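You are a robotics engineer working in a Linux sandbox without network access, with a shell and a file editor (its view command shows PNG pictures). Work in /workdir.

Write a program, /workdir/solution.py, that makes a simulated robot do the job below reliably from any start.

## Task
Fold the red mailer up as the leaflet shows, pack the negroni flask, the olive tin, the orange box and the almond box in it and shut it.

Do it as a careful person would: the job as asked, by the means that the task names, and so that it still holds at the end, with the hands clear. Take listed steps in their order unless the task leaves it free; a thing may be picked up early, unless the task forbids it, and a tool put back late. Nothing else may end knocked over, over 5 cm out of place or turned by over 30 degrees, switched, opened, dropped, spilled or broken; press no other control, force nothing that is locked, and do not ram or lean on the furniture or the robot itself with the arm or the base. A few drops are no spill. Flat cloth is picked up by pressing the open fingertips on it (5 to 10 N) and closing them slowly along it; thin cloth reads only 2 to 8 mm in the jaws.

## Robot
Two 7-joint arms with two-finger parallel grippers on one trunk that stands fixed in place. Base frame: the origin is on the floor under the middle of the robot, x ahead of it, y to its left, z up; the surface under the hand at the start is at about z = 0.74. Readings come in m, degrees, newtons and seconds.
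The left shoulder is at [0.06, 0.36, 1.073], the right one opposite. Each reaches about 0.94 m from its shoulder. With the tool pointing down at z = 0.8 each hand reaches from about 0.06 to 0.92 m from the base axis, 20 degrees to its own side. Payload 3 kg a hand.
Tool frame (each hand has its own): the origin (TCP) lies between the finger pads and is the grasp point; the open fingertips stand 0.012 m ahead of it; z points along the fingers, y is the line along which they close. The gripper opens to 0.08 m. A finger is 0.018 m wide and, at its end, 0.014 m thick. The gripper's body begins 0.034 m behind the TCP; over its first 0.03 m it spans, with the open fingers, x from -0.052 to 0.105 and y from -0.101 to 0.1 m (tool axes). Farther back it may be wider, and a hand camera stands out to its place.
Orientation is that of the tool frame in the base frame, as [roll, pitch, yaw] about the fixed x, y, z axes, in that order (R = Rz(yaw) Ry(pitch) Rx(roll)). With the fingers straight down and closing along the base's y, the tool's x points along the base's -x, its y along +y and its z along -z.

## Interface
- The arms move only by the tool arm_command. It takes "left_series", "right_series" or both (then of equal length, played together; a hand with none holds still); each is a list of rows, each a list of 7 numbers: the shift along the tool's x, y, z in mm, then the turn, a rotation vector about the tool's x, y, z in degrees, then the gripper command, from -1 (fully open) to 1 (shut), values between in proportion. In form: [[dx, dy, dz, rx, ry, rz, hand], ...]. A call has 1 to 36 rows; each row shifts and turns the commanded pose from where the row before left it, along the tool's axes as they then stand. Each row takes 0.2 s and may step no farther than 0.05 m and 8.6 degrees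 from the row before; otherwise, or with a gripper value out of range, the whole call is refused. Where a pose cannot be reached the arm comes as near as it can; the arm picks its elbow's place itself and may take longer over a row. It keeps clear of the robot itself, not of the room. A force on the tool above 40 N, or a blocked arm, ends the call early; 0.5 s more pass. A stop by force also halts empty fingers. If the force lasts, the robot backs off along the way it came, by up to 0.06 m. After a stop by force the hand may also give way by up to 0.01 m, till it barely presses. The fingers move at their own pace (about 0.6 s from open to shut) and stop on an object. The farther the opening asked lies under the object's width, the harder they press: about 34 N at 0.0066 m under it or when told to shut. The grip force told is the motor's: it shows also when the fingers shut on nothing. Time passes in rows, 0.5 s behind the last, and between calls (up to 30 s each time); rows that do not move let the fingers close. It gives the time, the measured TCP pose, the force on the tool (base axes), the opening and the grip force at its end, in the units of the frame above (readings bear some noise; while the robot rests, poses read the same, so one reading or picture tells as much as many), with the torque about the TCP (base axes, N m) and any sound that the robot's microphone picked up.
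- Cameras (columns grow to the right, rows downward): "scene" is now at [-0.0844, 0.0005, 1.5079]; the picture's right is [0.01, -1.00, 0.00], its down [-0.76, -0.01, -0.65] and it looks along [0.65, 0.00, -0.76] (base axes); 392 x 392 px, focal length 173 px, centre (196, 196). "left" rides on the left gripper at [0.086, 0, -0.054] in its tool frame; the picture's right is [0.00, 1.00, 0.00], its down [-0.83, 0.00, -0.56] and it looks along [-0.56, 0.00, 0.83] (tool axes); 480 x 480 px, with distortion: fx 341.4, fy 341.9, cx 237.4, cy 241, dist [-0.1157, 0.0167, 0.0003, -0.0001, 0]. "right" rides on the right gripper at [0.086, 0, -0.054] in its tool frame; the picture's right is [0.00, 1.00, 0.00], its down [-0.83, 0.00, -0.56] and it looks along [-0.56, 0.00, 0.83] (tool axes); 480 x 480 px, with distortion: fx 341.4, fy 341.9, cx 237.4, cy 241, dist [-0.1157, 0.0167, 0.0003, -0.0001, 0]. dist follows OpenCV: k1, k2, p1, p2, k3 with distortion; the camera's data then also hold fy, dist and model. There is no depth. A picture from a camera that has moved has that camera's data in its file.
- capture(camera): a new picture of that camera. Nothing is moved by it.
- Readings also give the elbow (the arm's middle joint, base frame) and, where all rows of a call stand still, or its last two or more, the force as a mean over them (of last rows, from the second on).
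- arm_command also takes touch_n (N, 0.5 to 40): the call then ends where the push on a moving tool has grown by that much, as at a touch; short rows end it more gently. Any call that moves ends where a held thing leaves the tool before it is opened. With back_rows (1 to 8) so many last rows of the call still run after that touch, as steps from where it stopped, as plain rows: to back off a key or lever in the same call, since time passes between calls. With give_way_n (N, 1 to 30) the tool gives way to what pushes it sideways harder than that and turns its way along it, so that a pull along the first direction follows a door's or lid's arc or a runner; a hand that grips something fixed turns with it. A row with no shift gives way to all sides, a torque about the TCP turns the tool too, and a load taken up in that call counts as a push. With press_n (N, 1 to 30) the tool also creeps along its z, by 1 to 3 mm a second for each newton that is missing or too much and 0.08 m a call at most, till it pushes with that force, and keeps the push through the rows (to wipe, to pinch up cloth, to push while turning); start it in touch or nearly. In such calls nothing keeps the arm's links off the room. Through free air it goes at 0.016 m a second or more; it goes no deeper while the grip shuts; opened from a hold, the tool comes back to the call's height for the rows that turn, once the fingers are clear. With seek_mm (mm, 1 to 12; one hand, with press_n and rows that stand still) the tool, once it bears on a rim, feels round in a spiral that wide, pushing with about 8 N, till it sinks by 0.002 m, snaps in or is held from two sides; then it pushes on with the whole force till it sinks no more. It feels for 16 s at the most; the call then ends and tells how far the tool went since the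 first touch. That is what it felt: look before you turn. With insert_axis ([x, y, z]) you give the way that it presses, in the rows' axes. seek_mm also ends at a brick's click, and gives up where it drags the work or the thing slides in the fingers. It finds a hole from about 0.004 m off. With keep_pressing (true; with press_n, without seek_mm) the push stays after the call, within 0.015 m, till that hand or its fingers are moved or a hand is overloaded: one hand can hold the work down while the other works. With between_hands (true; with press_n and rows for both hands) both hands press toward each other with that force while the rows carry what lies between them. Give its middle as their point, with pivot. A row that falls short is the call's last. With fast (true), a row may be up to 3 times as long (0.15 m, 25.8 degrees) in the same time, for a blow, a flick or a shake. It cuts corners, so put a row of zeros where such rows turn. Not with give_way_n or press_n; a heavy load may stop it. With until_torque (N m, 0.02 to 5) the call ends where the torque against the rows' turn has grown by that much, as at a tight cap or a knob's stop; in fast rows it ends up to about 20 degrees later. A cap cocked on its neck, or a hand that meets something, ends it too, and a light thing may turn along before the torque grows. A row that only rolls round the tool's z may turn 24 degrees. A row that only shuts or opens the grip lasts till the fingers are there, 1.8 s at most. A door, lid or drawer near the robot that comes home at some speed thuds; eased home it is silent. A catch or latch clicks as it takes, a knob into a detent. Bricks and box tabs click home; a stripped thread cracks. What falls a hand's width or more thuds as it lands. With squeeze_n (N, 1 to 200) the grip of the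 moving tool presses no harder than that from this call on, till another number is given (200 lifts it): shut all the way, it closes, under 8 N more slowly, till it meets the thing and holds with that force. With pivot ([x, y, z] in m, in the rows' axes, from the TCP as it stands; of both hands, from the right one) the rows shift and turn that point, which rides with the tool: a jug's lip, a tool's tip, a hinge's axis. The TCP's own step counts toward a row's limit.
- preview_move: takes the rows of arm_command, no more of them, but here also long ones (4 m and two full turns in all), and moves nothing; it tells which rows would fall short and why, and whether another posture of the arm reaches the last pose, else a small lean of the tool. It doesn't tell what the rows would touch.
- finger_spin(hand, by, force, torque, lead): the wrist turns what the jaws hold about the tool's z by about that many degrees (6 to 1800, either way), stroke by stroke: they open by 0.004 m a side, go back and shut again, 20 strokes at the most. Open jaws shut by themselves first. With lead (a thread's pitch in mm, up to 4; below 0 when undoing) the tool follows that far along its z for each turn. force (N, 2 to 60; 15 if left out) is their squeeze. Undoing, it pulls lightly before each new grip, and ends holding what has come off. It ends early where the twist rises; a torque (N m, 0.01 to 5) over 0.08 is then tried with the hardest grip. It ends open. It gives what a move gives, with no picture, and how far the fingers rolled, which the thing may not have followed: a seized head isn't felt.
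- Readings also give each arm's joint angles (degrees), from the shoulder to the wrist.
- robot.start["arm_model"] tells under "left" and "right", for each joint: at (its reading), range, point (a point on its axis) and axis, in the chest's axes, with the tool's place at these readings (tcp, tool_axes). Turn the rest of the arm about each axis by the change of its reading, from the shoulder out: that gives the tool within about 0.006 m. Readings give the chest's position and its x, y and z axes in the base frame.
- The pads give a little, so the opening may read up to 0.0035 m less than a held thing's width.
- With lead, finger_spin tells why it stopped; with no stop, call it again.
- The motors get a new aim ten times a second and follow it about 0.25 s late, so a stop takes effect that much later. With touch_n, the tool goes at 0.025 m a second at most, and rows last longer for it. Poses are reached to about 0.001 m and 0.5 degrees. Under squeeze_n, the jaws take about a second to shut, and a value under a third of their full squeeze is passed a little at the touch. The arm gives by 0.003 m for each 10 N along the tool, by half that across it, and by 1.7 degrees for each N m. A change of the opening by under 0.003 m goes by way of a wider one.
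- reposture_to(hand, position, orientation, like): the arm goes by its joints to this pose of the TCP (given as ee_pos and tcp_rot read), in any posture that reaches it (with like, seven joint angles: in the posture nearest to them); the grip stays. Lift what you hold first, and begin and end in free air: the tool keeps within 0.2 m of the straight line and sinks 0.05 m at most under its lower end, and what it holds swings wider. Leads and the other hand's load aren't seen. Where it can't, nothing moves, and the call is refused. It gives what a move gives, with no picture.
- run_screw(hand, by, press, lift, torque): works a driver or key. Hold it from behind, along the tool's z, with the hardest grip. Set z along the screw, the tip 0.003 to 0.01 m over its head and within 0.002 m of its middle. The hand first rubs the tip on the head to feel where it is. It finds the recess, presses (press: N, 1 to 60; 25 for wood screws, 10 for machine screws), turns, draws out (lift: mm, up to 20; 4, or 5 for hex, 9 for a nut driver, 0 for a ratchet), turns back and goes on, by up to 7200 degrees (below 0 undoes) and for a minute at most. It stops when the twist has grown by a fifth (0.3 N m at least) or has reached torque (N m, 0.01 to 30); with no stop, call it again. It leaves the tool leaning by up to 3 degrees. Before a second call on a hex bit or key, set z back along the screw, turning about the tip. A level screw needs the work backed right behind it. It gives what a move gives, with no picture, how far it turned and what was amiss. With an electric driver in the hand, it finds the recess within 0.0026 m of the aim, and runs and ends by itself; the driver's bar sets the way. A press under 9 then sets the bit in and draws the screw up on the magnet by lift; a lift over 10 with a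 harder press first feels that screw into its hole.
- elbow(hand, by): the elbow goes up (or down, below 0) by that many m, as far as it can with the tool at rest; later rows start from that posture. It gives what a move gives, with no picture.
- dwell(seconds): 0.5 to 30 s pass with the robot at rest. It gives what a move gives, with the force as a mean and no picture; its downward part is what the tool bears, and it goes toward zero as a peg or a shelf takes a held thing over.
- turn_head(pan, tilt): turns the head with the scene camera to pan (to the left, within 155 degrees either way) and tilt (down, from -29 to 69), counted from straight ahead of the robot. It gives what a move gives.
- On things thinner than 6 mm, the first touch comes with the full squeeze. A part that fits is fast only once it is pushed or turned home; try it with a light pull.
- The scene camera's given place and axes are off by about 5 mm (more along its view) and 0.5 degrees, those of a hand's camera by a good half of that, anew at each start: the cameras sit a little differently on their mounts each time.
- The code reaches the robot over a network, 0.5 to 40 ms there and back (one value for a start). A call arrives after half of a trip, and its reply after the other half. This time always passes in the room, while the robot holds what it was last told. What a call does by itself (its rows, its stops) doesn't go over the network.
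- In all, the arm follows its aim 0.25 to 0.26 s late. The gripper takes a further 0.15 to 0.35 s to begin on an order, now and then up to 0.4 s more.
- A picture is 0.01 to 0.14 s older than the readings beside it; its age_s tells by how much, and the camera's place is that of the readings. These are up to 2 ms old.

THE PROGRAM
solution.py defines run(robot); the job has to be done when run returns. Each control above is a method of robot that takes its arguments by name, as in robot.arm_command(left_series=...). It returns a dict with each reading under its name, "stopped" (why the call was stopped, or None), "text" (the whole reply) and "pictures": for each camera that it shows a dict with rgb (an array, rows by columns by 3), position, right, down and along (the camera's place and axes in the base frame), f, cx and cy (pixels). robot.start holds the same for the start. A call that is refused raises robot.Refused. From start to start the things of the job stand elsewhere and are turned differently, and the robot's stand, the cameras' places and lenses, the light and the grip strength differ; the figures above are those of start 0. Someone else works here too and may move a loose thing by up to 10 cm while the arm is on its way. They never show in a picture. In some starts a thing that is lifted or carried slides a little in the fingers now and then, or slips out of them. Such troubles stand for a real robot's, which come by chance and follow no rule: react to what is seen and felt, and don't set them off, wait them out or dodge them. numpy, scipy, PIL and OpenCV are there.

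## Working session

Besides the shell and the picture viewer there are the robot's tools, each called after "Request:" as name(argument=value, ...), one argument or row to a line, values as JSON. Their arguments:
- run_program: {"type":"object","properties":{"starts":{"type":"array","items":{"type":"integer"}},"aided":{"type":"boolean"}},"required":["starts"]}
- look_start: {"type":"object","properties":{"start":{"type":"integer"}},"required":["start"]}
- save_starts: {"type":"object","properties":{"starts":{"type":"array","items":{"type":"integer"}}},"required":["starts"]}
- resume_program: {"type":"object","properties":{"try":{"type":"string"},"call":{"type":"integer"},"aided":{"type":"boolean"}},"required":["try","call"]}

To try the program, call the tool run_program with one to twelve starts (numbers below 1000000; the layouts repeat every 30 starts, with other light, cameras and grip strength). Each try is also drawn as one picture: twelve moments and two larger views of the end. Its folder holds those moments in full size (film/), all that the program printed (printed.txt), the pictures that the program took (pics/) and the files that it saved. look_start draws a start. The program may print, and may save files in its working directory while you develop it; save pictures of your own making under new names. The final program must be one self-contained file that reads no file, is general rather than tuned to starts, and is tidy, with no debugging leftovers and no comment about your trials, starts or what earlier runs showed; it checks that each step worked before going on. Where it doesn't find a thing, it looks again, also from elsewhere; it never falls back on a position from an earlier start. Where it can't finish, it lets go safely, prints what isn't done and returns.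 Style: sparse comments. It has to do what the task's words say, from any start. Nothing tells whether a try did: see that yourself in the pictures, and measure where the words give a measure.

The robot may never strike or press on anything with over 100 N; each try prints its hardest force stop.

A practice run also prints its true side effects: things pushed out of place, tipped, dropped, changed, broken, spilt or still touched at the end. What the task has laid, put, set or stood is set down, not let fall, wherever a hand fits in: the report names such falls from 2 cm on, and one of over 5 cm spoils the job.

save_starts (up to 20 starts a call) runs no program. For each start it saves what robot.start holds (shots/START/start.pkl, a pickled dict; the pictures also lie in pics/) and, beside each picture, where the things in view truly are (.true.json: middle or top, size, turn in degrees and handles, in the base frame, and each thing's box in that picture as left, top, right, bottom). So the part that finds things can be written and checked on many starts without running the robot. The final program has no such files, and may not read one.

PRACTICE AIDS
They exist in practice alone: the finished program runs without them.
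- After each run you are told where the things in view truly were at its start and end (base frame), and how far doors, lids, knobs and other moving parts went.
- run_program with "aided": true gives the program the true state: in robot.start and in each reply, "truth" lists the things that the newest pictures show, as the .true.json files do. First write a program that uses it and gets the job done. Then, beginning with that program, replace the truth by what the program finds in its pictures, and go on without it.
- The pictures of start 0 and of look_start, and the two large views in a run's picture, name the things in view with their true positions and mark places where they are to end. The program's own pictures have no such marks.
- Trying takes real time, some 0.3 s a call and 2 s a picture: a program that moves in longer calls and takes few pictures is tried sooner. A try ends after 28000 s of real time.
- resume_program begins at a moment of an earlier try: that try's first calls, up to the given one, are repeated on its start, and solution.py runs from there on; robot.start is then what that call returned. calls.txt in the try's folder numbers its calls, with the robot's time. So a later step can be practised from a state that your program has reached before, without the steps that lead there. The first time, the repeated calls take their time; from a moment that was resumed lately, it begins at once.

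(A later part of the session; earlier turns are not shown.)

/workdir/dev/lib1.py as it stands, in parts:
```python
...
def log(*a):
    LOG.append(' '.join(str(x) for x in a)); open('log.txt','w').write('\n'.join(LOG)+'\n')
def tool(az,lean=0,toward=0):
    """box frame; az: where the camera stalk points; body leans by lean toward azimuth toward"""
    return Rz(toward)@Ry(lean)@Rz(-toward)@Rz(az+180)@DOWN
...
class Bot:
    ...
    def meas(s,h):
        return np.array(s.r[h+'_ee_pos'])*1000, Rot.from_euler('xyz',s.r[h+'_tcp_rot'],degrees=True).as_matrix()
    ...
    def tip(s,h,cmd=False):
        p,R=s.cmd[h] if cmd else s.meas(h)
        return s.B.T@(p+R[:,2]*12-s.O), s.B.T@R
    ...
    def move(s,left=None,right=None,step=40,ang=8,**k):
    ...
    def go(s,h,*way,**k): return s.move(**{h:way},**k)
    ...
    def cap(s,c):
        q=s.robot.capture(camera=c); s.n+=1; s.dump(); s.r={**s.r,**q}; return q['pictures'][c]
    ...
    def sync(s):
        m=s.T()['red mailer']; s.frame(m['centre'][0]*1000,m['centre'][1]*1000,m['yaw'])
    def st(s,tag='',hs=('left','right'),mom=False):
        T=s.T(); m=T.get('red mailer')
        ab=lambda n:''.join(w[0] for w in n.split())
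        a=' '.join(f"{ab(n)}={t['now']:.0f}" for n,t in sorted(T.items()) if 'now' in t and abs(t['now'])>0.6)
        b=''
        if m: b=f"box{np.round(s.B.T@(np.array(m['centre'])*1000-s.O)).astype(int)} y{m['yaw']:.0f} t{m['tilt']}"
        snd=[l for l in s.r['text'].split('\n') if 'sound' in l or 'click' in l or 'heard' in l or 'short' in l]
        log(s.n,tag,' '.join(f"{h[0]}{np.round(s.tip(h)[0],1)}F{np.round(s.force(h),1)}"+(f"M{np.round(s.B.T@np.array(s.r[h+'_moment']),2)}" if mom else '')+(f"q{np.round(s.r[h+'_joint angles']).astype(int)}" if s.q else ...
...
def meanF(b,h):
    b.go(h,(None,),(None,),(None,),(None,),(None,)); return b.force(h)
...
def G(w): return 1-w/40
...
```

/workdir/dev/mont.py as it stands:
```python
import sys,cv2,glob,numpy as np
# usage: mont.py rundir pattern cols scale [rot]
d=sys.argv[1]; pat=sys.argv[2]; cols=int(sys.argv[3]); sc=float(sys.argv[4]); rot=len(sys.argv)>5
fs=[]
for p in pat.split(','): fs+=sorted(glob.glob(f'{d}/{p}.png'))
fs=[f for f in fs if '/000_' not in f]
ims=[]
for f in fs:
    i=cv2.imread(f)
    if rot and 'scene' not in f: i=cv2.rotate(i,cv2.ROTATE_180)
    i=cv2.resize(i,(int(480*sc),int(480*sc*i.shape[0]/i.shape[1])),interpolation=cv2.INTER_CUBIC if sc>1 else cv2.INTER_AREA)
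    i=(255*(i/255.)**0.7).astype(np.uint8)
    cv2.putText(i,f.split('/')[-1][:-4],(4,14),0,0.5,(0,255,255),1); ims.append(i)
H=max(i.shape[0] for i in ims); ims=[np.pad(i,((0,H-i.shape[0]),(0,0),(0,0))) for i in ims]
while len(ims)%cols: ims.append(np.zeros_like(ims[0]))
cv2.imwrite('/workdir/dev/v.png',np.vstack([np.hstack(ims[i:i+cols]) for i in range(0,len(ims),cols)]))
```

View /workdir/dev/v.png

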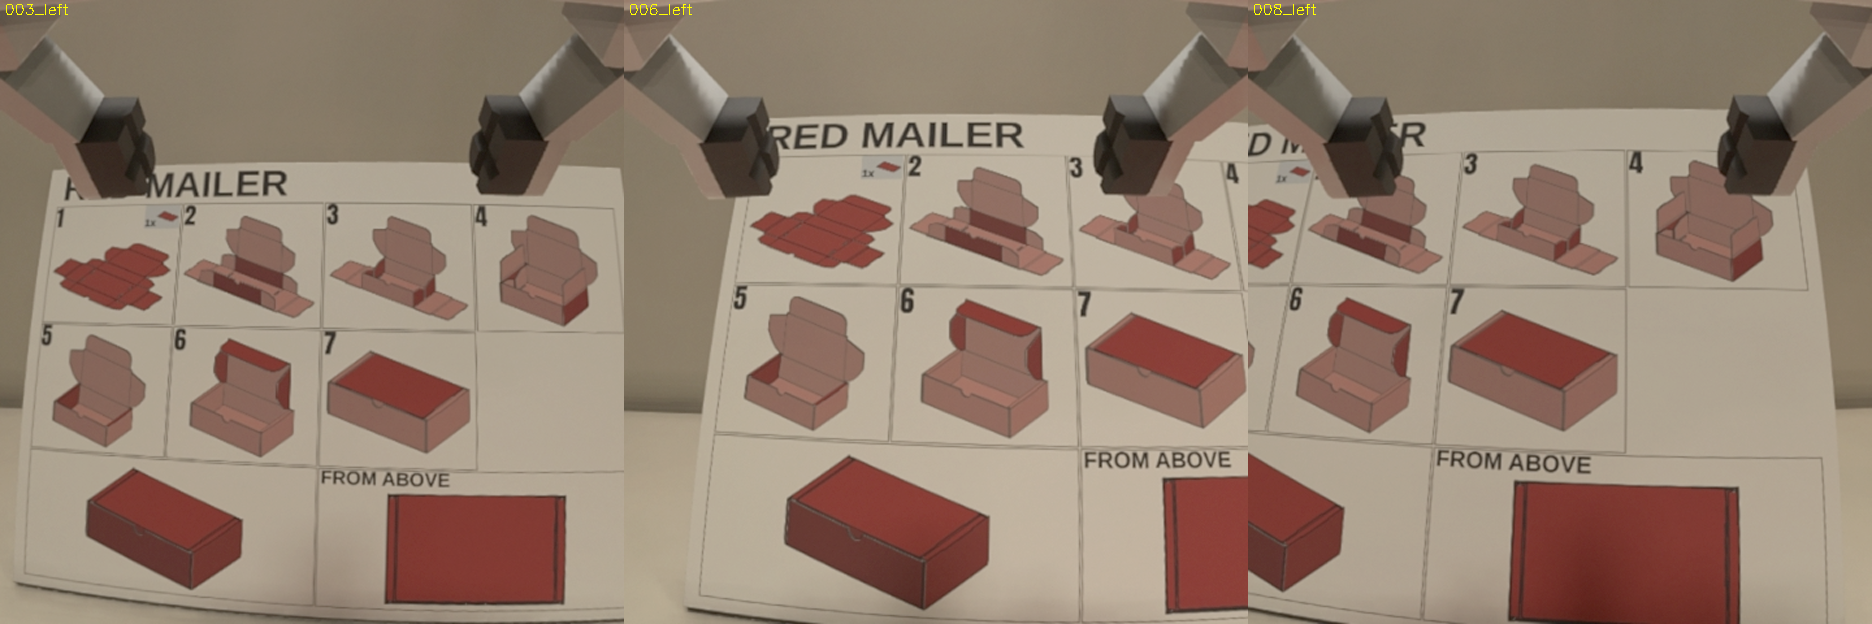

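```bash
cd /workdir; cat dev/rect.py; cat dev/top.py; cat runs/004_start11/pics/010_left.json | head -c 1200
```

```text
import json,pickle,numpy as np,cv2
def project(cam,P):
    d=P-np.array(cam['position'])
    z=d@np.array(cam['along']); x=d@np.array(cam['right'])/z; y=d@np.array(cam['down'])/z
    if 'dist' in cam:
        k1,k2,p1,p2,k3=cam['dist']; r2=x*x+y*y; s=1+k1*r2+k2*r2*r2+k3*r2**3
        x,y=x*s+2*p1*x*y+p2*(r2+2*x*x), y*s+p1*(r2+2*y*y)+2*p2*x*y
    return np.stack([cam['f']*x+cam['cx'],cam.get('fy',cam['f'])*y+cam['cy']],-1)
if __name__=='__main__':
    d='runs/004_start11/pics/010_left'
    cam=json.load(open(d+'.json')); im=cv2.imread(d+'.png')
    a=np.radians(-97); X=np.array([np.cos(a),np.sin(a),0]);Y=np.array([-np.sin(a),np.cos(a),0]);c=np.array([0.482,-0.016,0.742])
    k=3
    xs=np.arange(-240*k,240*k)/k/1000; ys=np.arange(300*k,-130*k,-1)/k/1000
    P=c+xs[None,:,None]*X+ys[:,None,None]*Y
    uv=project(cam,P).astype(np.float32)
    o=cv2.remap(im,uv[...,0],uv[...,1],cv2.INTER_CUBIC)
    o=np.clip(o*1.6,0,255).astype(np.uint8)
    for x in range(-240,240,20):
        cv2.putText(o,str(x),((x+240)*k-10,12),0,0.4,(255,255,255))
        for y in range(-120,300,20): cv2.circle(o,((x+240)*k,(300-y)*k),1,(255,255,0),-1)
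    for y in range(-120,300,20): cv2.putText(o,str(y),(0,(300-y)*k+4),0,0.4,(255,255,255))
    cv2.imwrite('dev/v.png',o)
import sys,pickle,json,numpy as np,cv2
sys.path.insert(0,'/workdir/dev')
from rect import project
def top(cam,im,k=2.0):
    xs=np.arange(1000,200,-k)/1000; ys=np.arange(700,-700,-k)/1000
    P=np.zeros((len(xs),len(ys),3)); P[...,0]=xs[:,None]; P[...,1]=ys[None]; P[...,2]=0.741
    uv=project(cam,P).astype(np.float32); o=cv2.remap(im,uv[...,0],uv[...,1],cv2.INTER_CUBIC)
    for x in range(300,1000,100):
        cv2.putText(o,str(x),(0,int((1000-x)/k)+4),0,0.35,(255,255,0))
        for y in range(-600,700,100): cv2.circle(o,(int((700-y)/k),int((1000-x)/k)),1,(255,255,0),-1)
    return o
if __name__=='__main__':
    L=[]
    for n in sys.argv[1:]:
        c=pickle.load(open(f'/workdir/shots/{n}/start.pkl','rb'))['pictures']['scene']; o=top(c,c['rgb'][...,::-1].copy()); cv2.putText(o,n,(40,20),0,.6,(0,255,255)); L.append(o)
    cv2.imwrite('/workdir/dev/v.png',np.vstack([np.hstack(L[i:i+2]) for i in range(0,len(L),2)]))
{"position": [0.5174, -0.0518, 1.1804], "right": [0.0081, 1.0, -0.0044], "down": [0.9676, -0.0067, 0.2522], "along": [0.2522, -0.0063, -0.9676], "f": 341.4, "cx": 237.4, "cy": 241.0, "fy": 341.9, "dist": [-0.1157, 0.0167, 0.0003, -0.0001, 0], "model": "radial", "age_s": 0.021}
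```

```bash
cd /workdir; python3 dev/rect.py
```

```text
(no output)
```

View /workdir/dev/v.png

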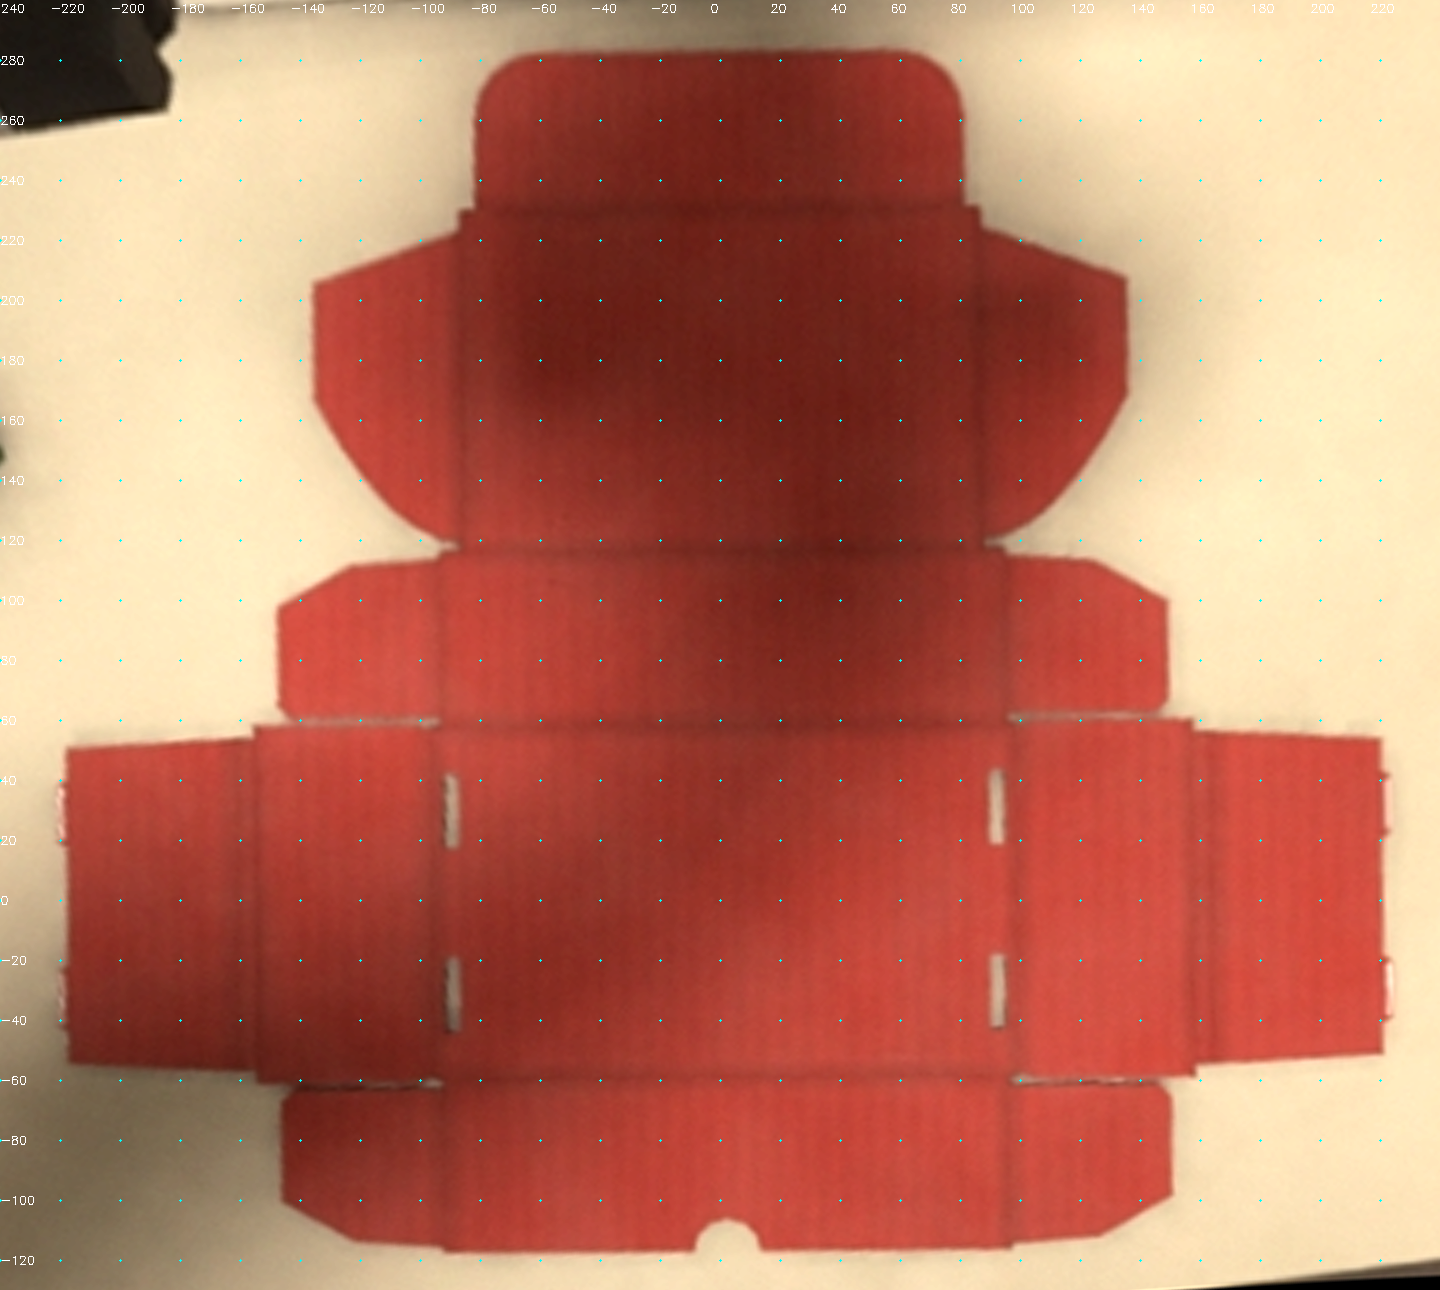

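```bash
cd /workdir; cat >> dev/lib1.py <<'E'
def pack(b,h,name,X,z0):
    m=1 if h=='right' else -1; N=[(None,),(None,)]
    T=b.T()[name]; c=b.B.T@(np.array(T['centre'])*1000-b.O); a=T['yaw']-np.degrees(np.arctan2(b.B[1,0],b.B[0,0]))
    mid=270+20*m; az=(a-mid+90)%180+mid-90; R=tool(az,4,az); w=T['size'][1]*1000; P=tool(270,4,270)
    b.go(h,((c[0],c[1],90),R,G(76)),((c[0],c[1],30),),((c[0],c[1],9),)); f0=meanF(b,h); b.go(h,(None,None,1)); b.go(h,*N)
    b.go(h,((c[0],c[1],45),)); log(name,b.r[h+'_grip_width'],meanF(b,h)-f0)
    b.go(h,((m*230,-10,45),P),((m*170,-10,85),),((X,0,85),))
    b.go(h,((X,2,max(19,z0+9.5)),),step=15); b.st('down',[h]); b.go(h,(None,None,G(w+4)),*N,*N); b.st('open',[h])
    b.go(h,((X,0,90),),step=20); b.go(h,((m*250,-10,100),))
E
dev/mk 055 207 <<'E'
def main(robot):
    b=Bot(robot)
    b.move(left=[((-95,-10,110),),((-280,-30,120),)],right=[((260,40,130),),((300,-20,130),tool(270))]); b.cap('scene'); b.sync(); T=b.T()
    for h,n,X,z in (('left','negroni flask',-33,3),('right','orange box',33,3),('left','olive tin',-35,22),('right','almond box',35,21)):
        b.r['truth']=list(T.values()); pack(b,h,n,X,z)
    b.go('left',((0,-10,170),tool(270,10,270),-1)); b.cap('left'); b.go('left',((-250,-10,130),)); b.cap('scene'); b.st('end')
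    for n,t in b.T().items():
        if 'size' in t and 'centre' in t: log(n,np.round(b.B.T@(np.array(t['centre'])*1000-b.O)),t['yaw'],t['tilt'])
E
```

```text
(no output)
```

Request:
resume_program(
  try="055_start11",
  call=207,
  aided=true,
)

```text
start 11: the program ran to its end; ended at 410 s after 43 calls; force stops 0; side effects: none; picture: runs/056_start11/film.png
truly, at the start (base frame, m): red mailer middle [0.482, -0.016, 0.741], turned -97.0 degrees; negroni flask middle [0.531, 0.361, 0.749], turned -60.0 degrees; red mailer inside top [0.486, -0.017, 0.743], turned -97.0 degrees; olive tin middle [0.663, 0.245, 0.749], turned -61.0 degrees; orange box middle [0.517, -0.364, 0.749], turned -146.0 degrees; almond box middle [0.693, -0.383, 0.75], turned -96.0 degrees; red mailer right back ear middle [0.554, -0.147, 0.741], turned to 0.0 degrees (shut 90.0, open 0.0); red mailer right lid wing middle [0.645, -0.145, 0.741], turned to 0.0 degrees (shut 90.0, open 0.0); red mailer left inner wall middle [0.505, 0.175, 0.741], turned to 0.0 degrees (shut 90.0, open 0.0); red mailer left wall top middle [0.501, 0.143, 0.741], turned to 0.0 degrees (shut 90.0, open 0.0); red mailer right inner wall middle [0.459, -0.208, 0.741], turned to 0.0 degrees (shut 90.0, open 0.0); red mailer right wall top middle [0.463, -0.176, 0.741], turned to 0.0 degrees (shut 90.0, open 0.0); red mailer left back ear middle [0.583, 0.093, 0.741], turned to 0.0 degrees (shut 90.0, open 0.0); red mailer right outer wall middle [0.467, -0.144, 0.741], turned to -0.0 degrees (shut 90.0, open 0.0); red mailer left outer wall middle [0.497, 0.111, 0.741], turned to -0.0 degrees (shut 90.0, open 0.0); red mailer left lid wing middle [0.67, 0.07, 0.741], turned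 to 0.0 degrees (shut 90.0, open 0.0)
truly, at the end (base frame, m): red mailer middle [0.611, 0.001, 0.741], turned -91.0 degrees; red mailer inside top [0.615, 0.001, 0.743], turned -91.0 degrees; olive tin middle [0.613, 0.036, 0.771], turned -1.0 degrees; orange box middle [0.612, -0.032, 0.752], turned 179.0 degrees; almond box middle [0.611, -0.252, 0.75], turned -169.0 degrees; red mailer right wall top middle [0.609, -0.095, 0.801], turned to 87.0 degrees (shut 90.0, open 0.0); red mailer right lid wing middle [0.666, -0.109, 0.859], turned to 1.5 degrees (shut 90.0, open 0.0); red mailer right outer wall middle [0.609, -0.098, 0.771], turned to 89.5 degrees (shut 90.0, open 0.0); red mailer right inner wall middle [0.609, -0.091, 0.772], turned to 92.3 degrees (shut 90.0, open 0.0); red mailer right front ear middle [0.576, -0.094, 0.77], turned to 89.5 degrees (shut 90.0, open 0.0); red mailer lid middle [0.669, 0.0, 0.858], turned to 3.1 degrees (shut 90.0, open 0.0); red mailer left lid wing middle [0.67, 0.108, 0.859], turned to 1.3 degrees (shut 90.0, open 0.0); red mailer front wall middle [0.552, 0.002, 0.771], turned to 89.5 degrees (shut 90.0, open 0.0); red mailer left wall top middle [0.612, 0.096, 0.8], turned to 90.8 degrees (shut 90.0, open 0.0); red mailer back wall middle [0.67, 0.0, 0.771], turned to 89.0 degrees (shut 90.0, open 0.0); red mailer left outer wall middle [0.612, 0.099, 0.771], turned to 89.5 degrees (shut 90.0, open 0.0)
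truly, parts that move: red mailer right back ear turns from 90 (shut) to 0 (open) degrees: 0 at the start, 0 to 0 on the way, 0 at the end; red mailer right lid wing turns from 90 (shut) to 0 (open) degrees: 0 at the start, 0 to 3.7 on the way, 1.5 at the end; red mailer left inner wall turns from 90 (shut) to 0 (open) degrees: 0 at the start, 0 to 100.5 on the way, 88.5 at the end; red mailer left wall top turns from 90 (shut) to 0 (open) degrees: 0 at the start, 0 to 98.4 on the way, 90.8 at the end; red mailer right inner wall turns from 90 (shut) to 0 (open) degrees: 0 at the start, 0 to 92.3 on the way, 92.3 at the end; red mailer right wall top turns from 90 (shut) to 0 (open) degrees: 0 at the start, 0 to 87.1 on the way, 87 at the end; red mailer left back ear turns from 90 (shut) to 0 (open) degrees: 0 at the start, 0 to 0 on the way, 0 at the end; red mailer right outer wall turns from 90 (shut) to 0 (open) degrees: -0 at the start, -0 to 89.5 on the way, 89.5 at the end
```

```bash
cd /workdir; dev/lg
```

```text
21:50:15
negroni flask 0.0433 [0.59292765 0.41041052 -0.5]
217 down l[-33.6 1.7 17.8]F[-0.3 0.2 -1.1] box[0 0 1] y-91 t0 bw=89 fw=90 lfe=90 liw=88 llw=1 low=90 lwt=91 l=3 riw=92 row=90
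218 open l[-33.6 1.8 18.6]F[0.6 -0.4 -0.1] box[0 0 1] y-91 t0 bw=89 fw=90 lfe=90 liw=88 llw=1 low=90 lwt=91 l=3 riw=92 row=90
orange box 0.0443 [0.29995431 0.00523572 -0.5]
228 down r[31.5 3.1 19.6]F[-0.3 -0. 0.] box[0 0 1] y-91 t0 bw=89 fw=90 liw=88 low=90 lwt=91 l=3 riw=92 rlw=2 row=90 rwt=87
229 open r[32.2 3.7 19.6]F[0.1 0.2 -0.2] box[0 0 1] y-91 t0 bw=89 fw=90 liw=88 low=90 lwt=91 l=3 riw=92 rlw=2 row=90 rwt=87
olive tin 0.0453 [-0.80511388 0.28599238 0.4]
239 down l[-34.6 1.6 32.2]F[-0.8 0.1 3.7] box[0 0 1] y-91 t0 bw=89 fw=90 lfe=90 liw=88 llw=1 low=90 lwt=91 l=3 riw=92 rwt=87
240 open l[-35.8 1.7 30.2]F[-0.8 -0. 0.6] box[0 0 1] y-91 t0 bw=89 fw=90 lfe=90 liw=88 llw=1 low=90 lwt=91 l=3 riw=92 rwt=87
almond box 0.043 [0.30868051 -0.49468813 0.]
STOP stopped in row 16 (right hand): the held thing left the tool; the commanded pose is now the measured one
249 stop l[-252.8 -10.5 99.2]F[-1.6 1. -0.2] r[141. -7.8 84.]F[-2.1 -1.5 -0.6] box[0 0 1] y-91 t0 bw=89 fw=90 llw=1 low=90 lwt=91 l=3 riw=92 rlw=2 row=90 rwt=87
aborted
```

```bash
cd /workdir; tail -5 runs/056_start11/calls.txt | cut -c1-200; dev/mk 056 249 <<'E'
def main(robot):
    b=Bot(robot)
    b.go('right',((200,-10,110),None,-1),((330,-20,130),tool(270))); b.cap('scene')
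    pack(b,'right','almond box',35,21)
    b.go('left',((-100,-30,170),tool(270,10,270),-1)); b.cap('left'); b.go('left',((-250,-10,130),)); b.cap('scene'); b.st('end')
    for n,t in b.T().items():
        if 'size' in t and 'centre' in t: log(n,np.round(b.B.T@(np.array(t['centre'])*1000-b.O)),t['yaw'],t['tilt'])
E
```

```text
246 403.7 s arm_command
247 404.4 s arm_command
248 405.9 s arm_command
249 409.5 s arm_command
250 409.5 s capture
```

Request:
resume_program(
  try="056_start11",
  call=249,
  aided=true,
)

```text
start 11: the program ran to its end; ended at 416 s after 4 calls; force stops 1, the hardest at 40 N; side effects: parcel almonds was dropped, not set down; almond box was let fall 8 cm into its place; picture: runs/057_start11/film.png
truly, at the start (base frame, m): red mailer middle [0.482, -0.016, 0.741], turned -97.0 degrees; negroni flask middle [0.531, 0.361, 0.749], turned -60.0 degrees; red mailer inside top [0.486, -0.017, 0.743], turned -97.0 degrees; olive tin middle [0.663, 0.245, 0.749], turned -61.0 degrees; orange box middle [0.517, -0.364, 0.749], turned -146.0 degrees; almond box middle [0.693, -0.383, 0.75], turned -96.0 degrees; red mailer right back ear middle [0.554, -0.147, 0.741], turned to 0.0 degrees (shut 90.0, open 0.0); red mailer right lid wing middle [0.645, -0.145, 0.741], turned to 0.0 degrees (shut 90.0, open 0.0); red mailer left inner wall middle [0.505, 0.175, 0.741], turned to 0.0 degrees (shut 90.0, open 0.0); red mailer left wall top middle [0.501, 0.143, 0.741], turned to 0.0 degrees (shut 90.0, open 0.0); red mailer right inner wall middle [0.459, -0.208, 0.741], turned to 0.0 degrees (shut 90.0, open 0.0); red mailer right wall top middle [0.463, -0.176, 0.741], turned to 0.0 degrees (shut 90.0,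 open 0.0); red mailer left back ear middle [0.583, 0.093, 0.741], turned to 0.0 degrees (shut 90.0, open 0.0); red mailer right outer wall middle [0.467, -0.144, 0.741], turned to -0.0 degrees (shut 90.0, open 0.0); red mailer left outer wall middle [0.497, 0.111, 0.741], turned to -0.0 degrees (shut 90.0, open 0.0); red mailer left lid wing middle [0.67, 0.07, 0.741], turned to 0.0 degrees (shut 90.0, open 0.0)
truly, at the end (base frame, m): red mailer middle [0.611, 0.004, 0.741], turned -91.0 degrees; red mailer inside top [0.615, 0.004, 0.743], turned -91.0 degrees; olive tin middle [0.613, 0.039, 0.771], turned -1.0 degrees; orange box middle [0.612, -0.029, 0.752], turned 179.0 degrees; almond box middle [0.603, -0.149, 0.75], turned 179.0 degrees; red mailer right wall top middle [0.609, -0.091, 0.801], turned to 86.8 degrees (shut 90.0, open 0.0); red mailer right outer wall middle [0.609, -0.094, 0.771], turned to 89.5 degrees (shut 90.0, open 0.0); red mailer right inner wall middle [0.609, -0.087, 0.772], turned to 92.5 degrees (shut 90.0, open 0.0); red mailer right front ear middle [0.576, -0.09, 0.77], turned to 89.5 degrees (shut 90.0, open 0.0); red mailer right lid wing middle [0.666, -0.106, 0.859], turned to 1.5 degrees (shut 90.0, open 0.0); red mailer left lid wing middle [0.67, 0.112, 0.859], turned to 1.3 degrees (shut 90.0, open 0.0); red mailer left wall top middle [0.613, 0.099, 0.8], turned to 90.8 degrees (shut 90.0, open 0.0); red mailer front wall middle [0.552, 0.005, 0.771], turned to 89.5 degrees (shut 90.0, open 0.0); red mailer left outer wall middle [0.613, 0.103, 0.771], turned to 89.5 degrees (shut 90.0, open 0.0); red mailer back wall middle [0.67, 0.003, 0.771], turned to 89.0 degrees (shut 90.0, open 0.0); red mailer lid middle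 [0.669, 0.003, 0.858], turned to 3.0 degrees (shut 90.0, open 0.0)
truly, parts that move: red mailer right back ear turns from 90 (shut) to 0 (open) degrees: 0 at the start, 0 to 0 on the way, 0 at the end; red mailer right lid wing turns from 90 (shut) to 0 (open) degrees: 0 at the start, 0 to 1.5 on the way, 1.5 at the end; red mailer left inner wall turns from 90 (shut) to 0 (open) degrees: 0 at the start, 0 to 88.5 on the way, 88.5 at the end; red mailer left wall top turns from 90 (shut) to 0 (open) degrees: 0 at the start, 0 to 90.8 on the way, 90.8 at the end; red mailer right inner wall turns from 90 (shut) to 0 (open) degrees: 0 at the start, 0 to 92.5 on the way, 92.5 at the end; red mailer right wall top turns from 90 (shut) to 0 (open) degrees: 0 at the start, 0 to 87 on the way, 86.8 at the end; red mailer left back ear turns from 90 (shut) to 0 (open) degrees: 0 at the start, 0 to 0 on the way, 0 at the end; red mailer right outer wall turns from 90 (shut) to 0 (open) degrees: -0 at the start, -0 to 89.5 on the way, 89.5 at the end
```

```bash
cd /workdir; dev/lg; python3 dev/mont.py $(ls -d runs/* | tail -1) 'pics/*left' 1 1.3 r
```

```text
21:59:17
STOP stopped in row 8 (right hand): the force on the tool passed its limit at 40 N (the readings are from after the stop); the commanded pose is now the measured one
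252 stop l[-250. -10.6 99.7]F[0.2 -0.1 0.2] r[148.4 -4.5 61.]F[-1.2 -1. 0.7] box[-3 0 1] y-91 t0 bw=89 fw=90 lfe=90 llw=1 low=90 lwt=91 l=3 riw=92 rlw=2 row=90 rwt=87
abortedTraceback (most recent call last):
  File "/workdir/dev/mont.py", line 14, in <module>
    H=max(i.shape[0] for i in ims); ims=[np.pad(i,((0,H-i.shape[0]),(0,0),(0,0))) for i in ims]
ValueError: max() iterable argument is empty
```

View /workdir/dev/v.png

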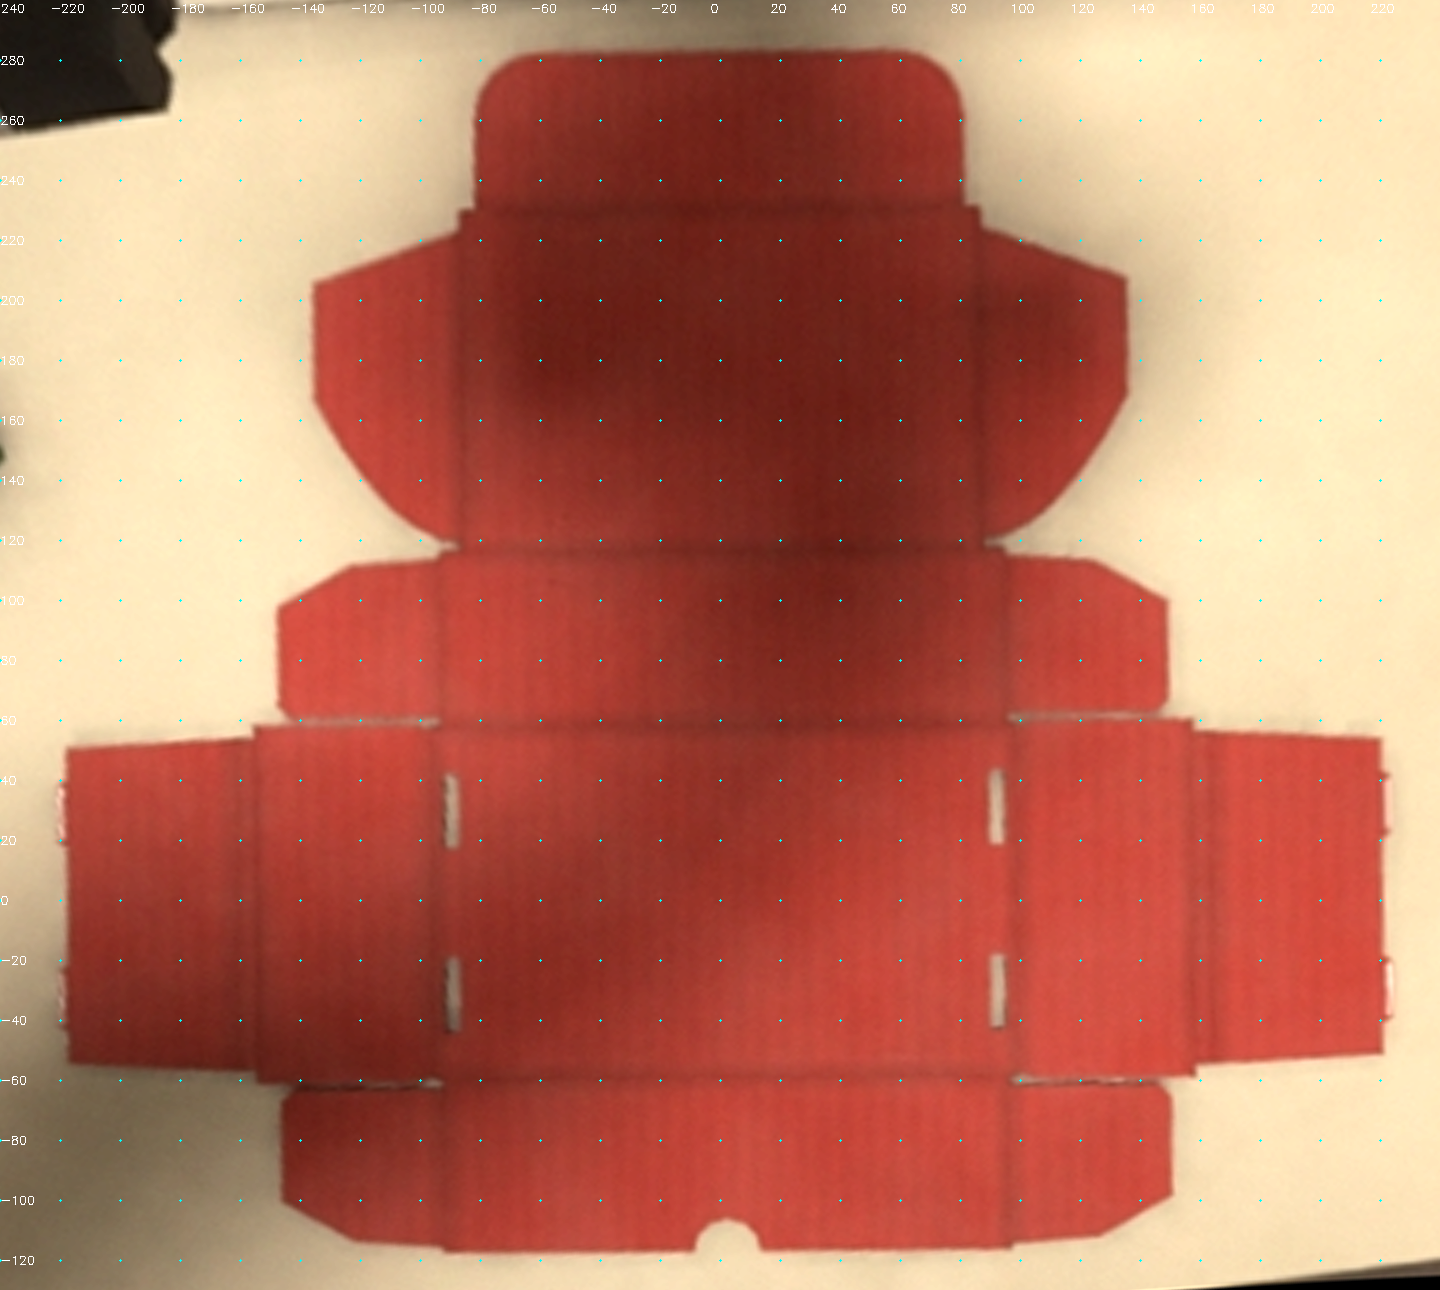

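```bash
cd /workdir; tail -8 runs/057_start11/calls.txt; head -c 1500 runs/057_start11/printed.txt; ls runs/057_start11/film runs/057_start11/pics; python3 - <<'E'
import cv2,glob,numpy as np
fs=sorted(glob.glob('runs/057_start11/film/*.png'))[-6:]
ims=[cv2.resize(cv2.imread(f)[120:240,170:330],None,fx=3,fy=3,interpolation=cv2.INTER_CUBIC) for f in fs]
print(cv2.imread(fs[0]).shape,fs)
cv2.imwrite('dev/v.png',np.vstack([np.hstack(ims[:3]),np.hstack(ims[3:])]))
E
```

```text
246 403.7 s arm_command
247 404.4 s arm_command
248 405.9 s arm_command
249 410.6 s arm_command
250 413.7 s arm_command
251 413.7 s capture
252 415.7 s arm_command
253 415.8 s capture
runs/057_start11/film:
00_335s.png
01_353s.png
02_353s.png
03_371s.png
04_391s.png
05_391s.png
06_414s.png
07_414s.png
08_414s.png
09_416s.png
10_416s.png
11_416s.png

runs/057_start11/pics:
310_scene.json
310_scene.png
312_scene.json
312_scene.png
(400, 640, 3) ['runs/057_start11/film/06_414s.png', 'runs/057_start11/film/07_414s.png', 'runs/057_start11/film/08_414s.png', 'runs/057_start11/film/09_416s.png', 'runs/057_start11/film/10_416s.png', 'runs/057_start11/film/11_416s.png']
```

View /workdir/dev/v.png

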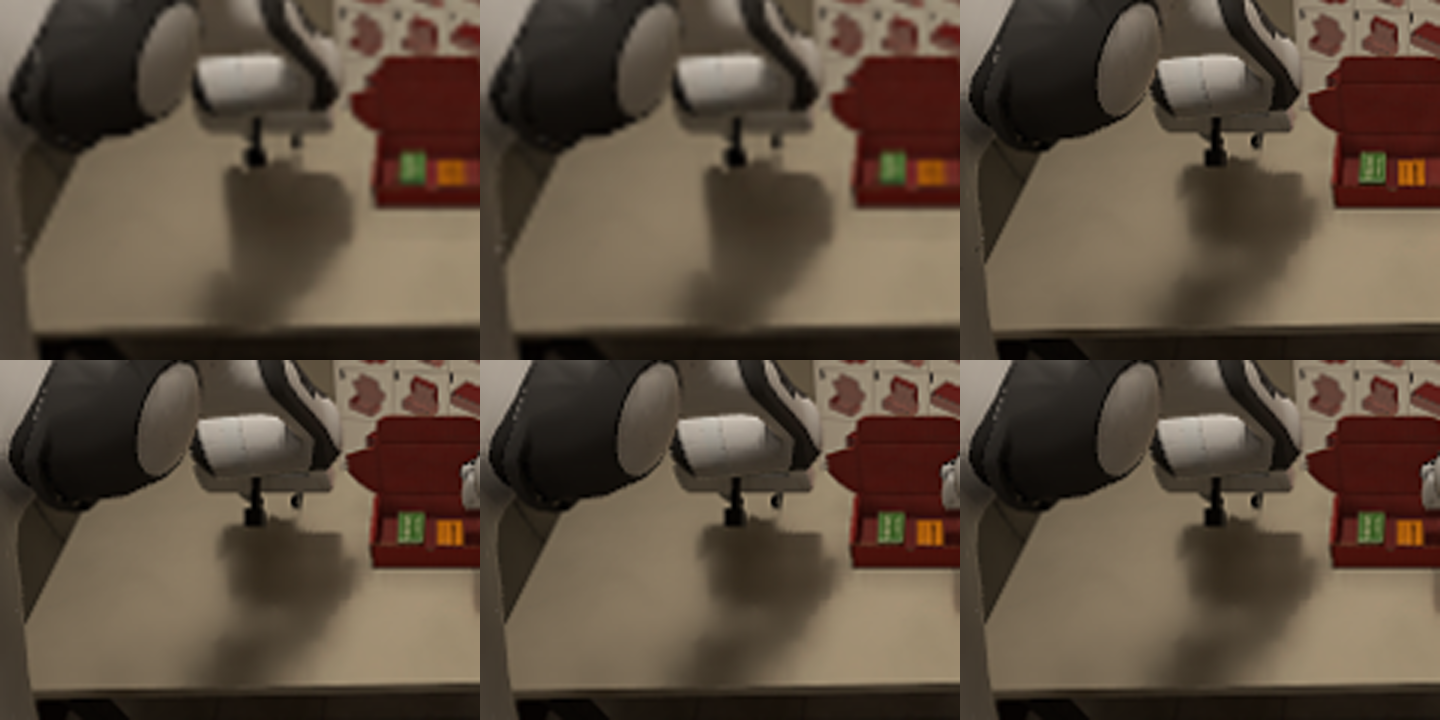

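```bash
cd /workdir; dev/mk 056 249 <<'E'
def main(robot):
    b=Bot(robot); b.st('start'); N=[(None,),(None,)]; h='right'
    log(b.r['right_grip_width'])
    b.cmd[h]=b.meas(h)
    if b.r['right_grip_width']<0.03 or b.tip(h)[0][0]>60:
        b.go('right',((200,-10,110),None,-1),((330,-20,130),tool(270))); b.cap('scene')
        pack(b,'right','almond box',35,21)
    else:
        b.go(h,((35,2,30.5),),step=15); b.st('down',[h]); b.go(h,(None,None,G(48)),*N,*N); b.go(h,((35,0,90),),step=20); b.go(h,((250,-10,100),))
    b.go('left',((-100,-30,170),tool(270,10,270),-1)); b.cap('left'); b.go('left',((-250,-10,130),)); b.cap('scene'); b.st('end')
    for n,t in b.T().items():
        if 'size' in t and 'centre' in t: log(n,np.round(b.B.T@(np.array(t['centre'])*1000-b.O)),t['yaw'],t['tilt'])
E
```

```text
(no output)
```

Request:
resume_program(
  try="056_start11",
  call=249,
  aided=true,
)

```text
start 11: the program ran to its end; ended at 421 s after 8 calls; force stops 0; side effects: none; picture: runs/058_start11/film.png
truly, at the start (base frame, m): red mailer middle [0.482, -0.016, 0.741], turned -97.0 degrees; negroni flask middle [0.531, 0.361, 0.749], turned -60.0 degrees; red mailer inside top [0.486, -0.017, 0.743], turned -97.0 degrees; olive tin middle [0.663, 0.245, 0.749], turned -61.0 degrees; orange box middle [0.517, -0.364, 0.749], turned -146.0 degrees; almond box middle [0.693, -0.383, 0.75], turned -96.0 degrees; red mailer right back ear middle [0.554, -0.147, 0.741], turned to 0.0 degrees (shut 90.0, open 0.0); red mailer right lid wing middle [0.645, -0.145, 0.741], turned to 0.0 degrees (shut 90.0, open 0.0); red mailer left inner wall middle [0.505, 0.175, 0.741], turned to 0.0 degrees (shut 90.0, open 0.0); red mailer left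 wall top middle [0.501, 0.143, 0.741], turned to 0.0 degrees (shut 90.0, open 0.0); red mailer right inner wall middle [0.459, -0.208, 0.741], turned to 0.0 degrees (shut 90.0, open 0.0); red mailer right wall top middle [0.463, -0.176, 0.741], turned to 0.0 degrees (shut 90.0, open 0.0); red mailer left back ear middle [0.583, 0.093, 0.741], turned to 0.0 degrees (shut 90.0, open 0.0); red mailer right outer wall middle [0.467, -0.144, 0.741], turned to -0.0 degrees (shut 90.0, open 0.0); red mailer left outer wall middle [0.497, 0.111, 0.741], turned to -0.0 degrees (shut 90.0, open 0.0); red mailer left lid wing middle [0.67, 0.07, 0.741], turned to 0.0 degrees (shut 90.0, open 0.0)
truly, at the end (base frame, m): red mailer middle [0.611, 0.001, 0.741], turned -91.0 degrees; negroni flask middle [0.614, 0.035, 0.752], turned 0.0 degrees; red mailer inside top [0.615, 0.001, 0.743], turned -91.0 degrees; olive tin middle [0.613, 0.036, 0.771], turned -1.0 degrees; orange box middle [0.612, -0.032, 0.752], turned 179.0 degrees; almond box middle [0.613, -0.033, 0.771], turned 179.0 degrees; red mailer right lid wing middle [0.666, -0.109, 0.859], turned to 1.5 degrees (shut 90.0, open 0.0); red mailer left lid wing middle [0.67, 0.108, 0.859], turned to 1.3 degrees (shut 90.0, open 0.0); red mailer right wall top middle [0.609, -0.095, 0.801], turned to 87.0 degrees (shut 90.0, open 0.0); red mailer right outer wall middle [0.609, -0.098, 0.771], turned to 89.5 degrees (shut 90.0, open 0.0); red mailer left wall top middle [0.612, 0.096, 0.8], turned to 90.8 degrees (shut 90.0, open 0.0); red mailer right inner wall middle [0.609, -0.091, 0.772], turned to 92.3 degrees (shut 90.0, open 0.0); red mailer left outer wall middle [0.612, 0.099, 0.771], turned to 89.5 degrees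 (shut 90.0, open 0.0); red mailer left front ear middle [0.579, 0.096, 0.77], turned to 89.5 degrees (shut 90.0, open 0.0); red mailer left inner wall middle [0.612, 0.092, 0.771], turned to 88.5 degrees (shut 90.0, open 0.0); red mailer lid middle [0.669, 0.0, 0.858], turned to 3.1 degrees (shut 90.0, open 0.0)
truly, parts that move: red mailer right back ear turns from 90 (shut) to 0 (open) degrees: 0 at the start, 0 to 0 on the way, 0 at the end; red mailer right lid wing turns from 90 (shut) to 0 (open) degrees: 0 at the start, 0 to 1.5 on the way, 1.5 at the end; red mailer left inner wall turns from 90 (shut) to 0 (open) degrees: 0 at the start, 0 to 88.5 on the way, 88.5 at the end; red mailer left wall top turns from 90 (shut) to 0 (open) degrees: 0 at the start, 0 to 90.8 on the way, 90.8 at the end; red mailer right inner wall turns from 90 (shut) to 0 (open) degrees: 0 at the start, 0 to 92.3 on the way, 92.3 at the end; red mailer right wall top turns from 90 (shut) to 0 (open) degrees: 0 at the start, 0 to 87 on the way, 87 at the end; red mailer left back ear turns from 90 (shut) to 0 (open) degrees: 0 at the start, 0 to 0 on the way, 0 at the end; red mailer right outer wall turns from 90 (shut) to 0 (open) degrees: -0 at the start, -0 to 89.5 on the way, 89.5 at the end
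```

```bash
cd /workdir; dev/lg; python3 dev/mont.py $(ls -d runs/* | tail -1) 'pics/*left' 1 1.3 r
```

```text
22:01:05
249 start l[-249.7 -10.6 99.6]F[-0.2 0.3 0.5] r[37.9 -0.2 83.7]F[1. -0.4 0.] box[0 0 1] y-91 t0 bw=89 fw=90 llw=1 low=90 l=3 rlw=2 row=90
0.043
250 down r[33.3 3. 31.6]F[-0.1 0.3 -0.4] box[0 0 1] y-91 t0 bw=89 fw=90 llw=1 low=90 l=3 rlw=2 row=90
257 end l[-248. -8.9 128.2]F[-0.2 -1.1 -0.5] r[246.8 -6.8 100.8]F[0.1 0.6 0.1] box[0 0 1] y-91 t0 lfe=90 liw=88 llw=1 low=90 lwt=91 l=3 riw=92 rlw=2 row=90 rwt=87
red mailer [0. 0. 1.] -91.0 0
negroni flask [-34. 2. 12.] 0.0 0
olive tin [-35. 1. 31.] -1.0 0
orange box [33. 2. 12.] 179.0 0
almond box [34. 3. 31.] 179.0 0
```

```bash
cd /workdir; cat > dev/t.py <<'E'
import json,numpy as np,cv2
def ray(f,u,v):
    c=json.load(open(f+'.json')); K=np.array([[c['f'],0,c['cx']],[0,c.get('fy',c['f']),c['cy']],[0,0,1]])
    x,y=cv2.undistortPoints(np.array([[[u,v]]],float),K,np.array(c.get('dist',[0]*5),float))[0,0]
    d=x*np.array(c['right'])+y*np.array(c['down'])+np.array(c['along']); return np.array(c['position']),d/np.linalg.norm(d)
def tri(*obs):
    A=np.zeros((3,3)); b=np.zeros(3)
    for f,u,v in obs:
        p,d=ray('runs/004_start11/pics/'+f,479-u/1.3,479-v/1.3); M=np.eye(3)-np.outer(d,d); A+=M; b+=M@p
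    return np.round(np.linalg.solve(A,b)*1000)
print('BL',tri(('003_left',15,581),('006_left',686-624,608)))
print('7 cell TL',tri(('003_left',322,330),('006_left',1076-624,289),('008_left',1441-1248,286)))
print('3 cell TL',tri(('003_left',324,203),('006_left',1067-624,155),('008_left',1461-1248,152)))
print('bottom mid',tri(('003_left',314,603),('006_left',1083-624,620)))
p,d=ray('runs/004_start11/pics/003_left',479-324/1.3,479-161/1.3); print(p,d)
E
python3 dev/t.py; cat dev/arm.py
```

```text
BL [813. 187. 734.]
7 cell TL [876. -30. 902.]
3 cell TL [924. -33. 976.]
bottom mid [798. -27. 751.]
[ 0.6171 -0.0291  1.0156] [ 0.9991857  -0.01512898 -0.03740383]
import pickle,numpy as np,sys
sys.path.insert(0,'/workdir/dev')
from lib1 import *
S=pickle.load(open('/workdir/shots/11/start.pkl','rb'))
def rod(a,t):
    K=np.array([[0,-a[2],a[1]],[a[2],0,-a[0]],[-a[1],a[0],0]]); return np.eye(3)+np.sin(t)*K+(1-np.cos(t))*K@K
def fk(h,q):
    m=S['arm_model'][h]; R=np.eye(3); t=np.array([0,0,1.073]); P=[];A=[]
    for p,a,q0,qi in zip(np.array(m['point']),np.array(m['axis']),m['at'],q):
        a=a/np.linalg.norm(a); P.append(R@p+t); A.append(R@a)
        r=rod(a,np.radians(qi-q0)); t=t+R@(p-r@p); R=R@r
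    return R@np.array(m['tcp'])+t, R@np.array(m['tool_axes']).T, np.array(P),np.array(A)
def ik(h,p,R,q=None,it=150,null=0.1):
    m=S['arm_model'][h]; rg=np.array(m['range']); home=np.array(m['at']); q=home.copy() if q is None else np.array(q,float)
    for i in range(it):
        x,Q,P,A=fk(h,q); e=np.r_[p-x,0.3*Rot.from_matrix(R@Q.T).as_rotvec()]
        J=np.vstack([np.cross(A,x-P).T,0.3*A.T]); Ji=J.T@np.linalg.inv(J@J.T+1e-4*np.eye(6))
        u=(q-rg.mean(1))/(rg[:,1]-rg[:,0])*2
        d=Ji@e-(np.eye(7)-Ji@J)@(u**7*0.5+0.1*np.radians(q-home)*[1,0,1,0,.3,0,0])*(null if i<it-15 else 0)
        d*=min(1,0.2/np.abs(d).max()); q=np.clip(q+np.degrees(d),rg[:,0],rg[:,1])
    return q,np.linalg.norm(e)*1000,P
def chk(h,tip,R,q=None,tag=''):
    q,e,P=ik(h,np.array(tip)/1000-R[:,2]*.012,R,q); rg=np.array(S['arm_model'][h]['range'])
    print(tag,h,np.round(q).astype(int),'err %.0f'%e,'margin %.0f'%np.minimum(q-rg[:,0],rg[:,1]-q).min(),'elbow',np.round(P[3],2),'wrist',np.round(P[4],2)); return q
if __name__=='__main__':
    for x in (330,400,470):
      for y in (0,-100):
        for ln in (45,60,-40):
            chk('left',(x,y,740),tool(90,ln,180),tag=(x,y,ln))
def manifold(h,tip,R,n=14,seed=0):
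    rs=np.random.RandomState(seed); rg=np.array(S['arm_model'][h]['range']); out=[]
    for i in range(n):
        q0=np.array([rs.uniform(-70,70),rs.uniform(0,50),rs.uniform(-70,70),140,rs.uniform(-130,130),rs.uniform(-20,60),rs.uniform(-150,60)])
        q,e,P=ik(h,np.array(tip)/1000-R[:,2]*.012,R,q0,it=60,null=0.05)
        if e<1: out.append((np.minimum(q-rg[:,0],rg[:,1]-q).min(),q))
    return sorted(out,key=lambda t:-t[0])
```

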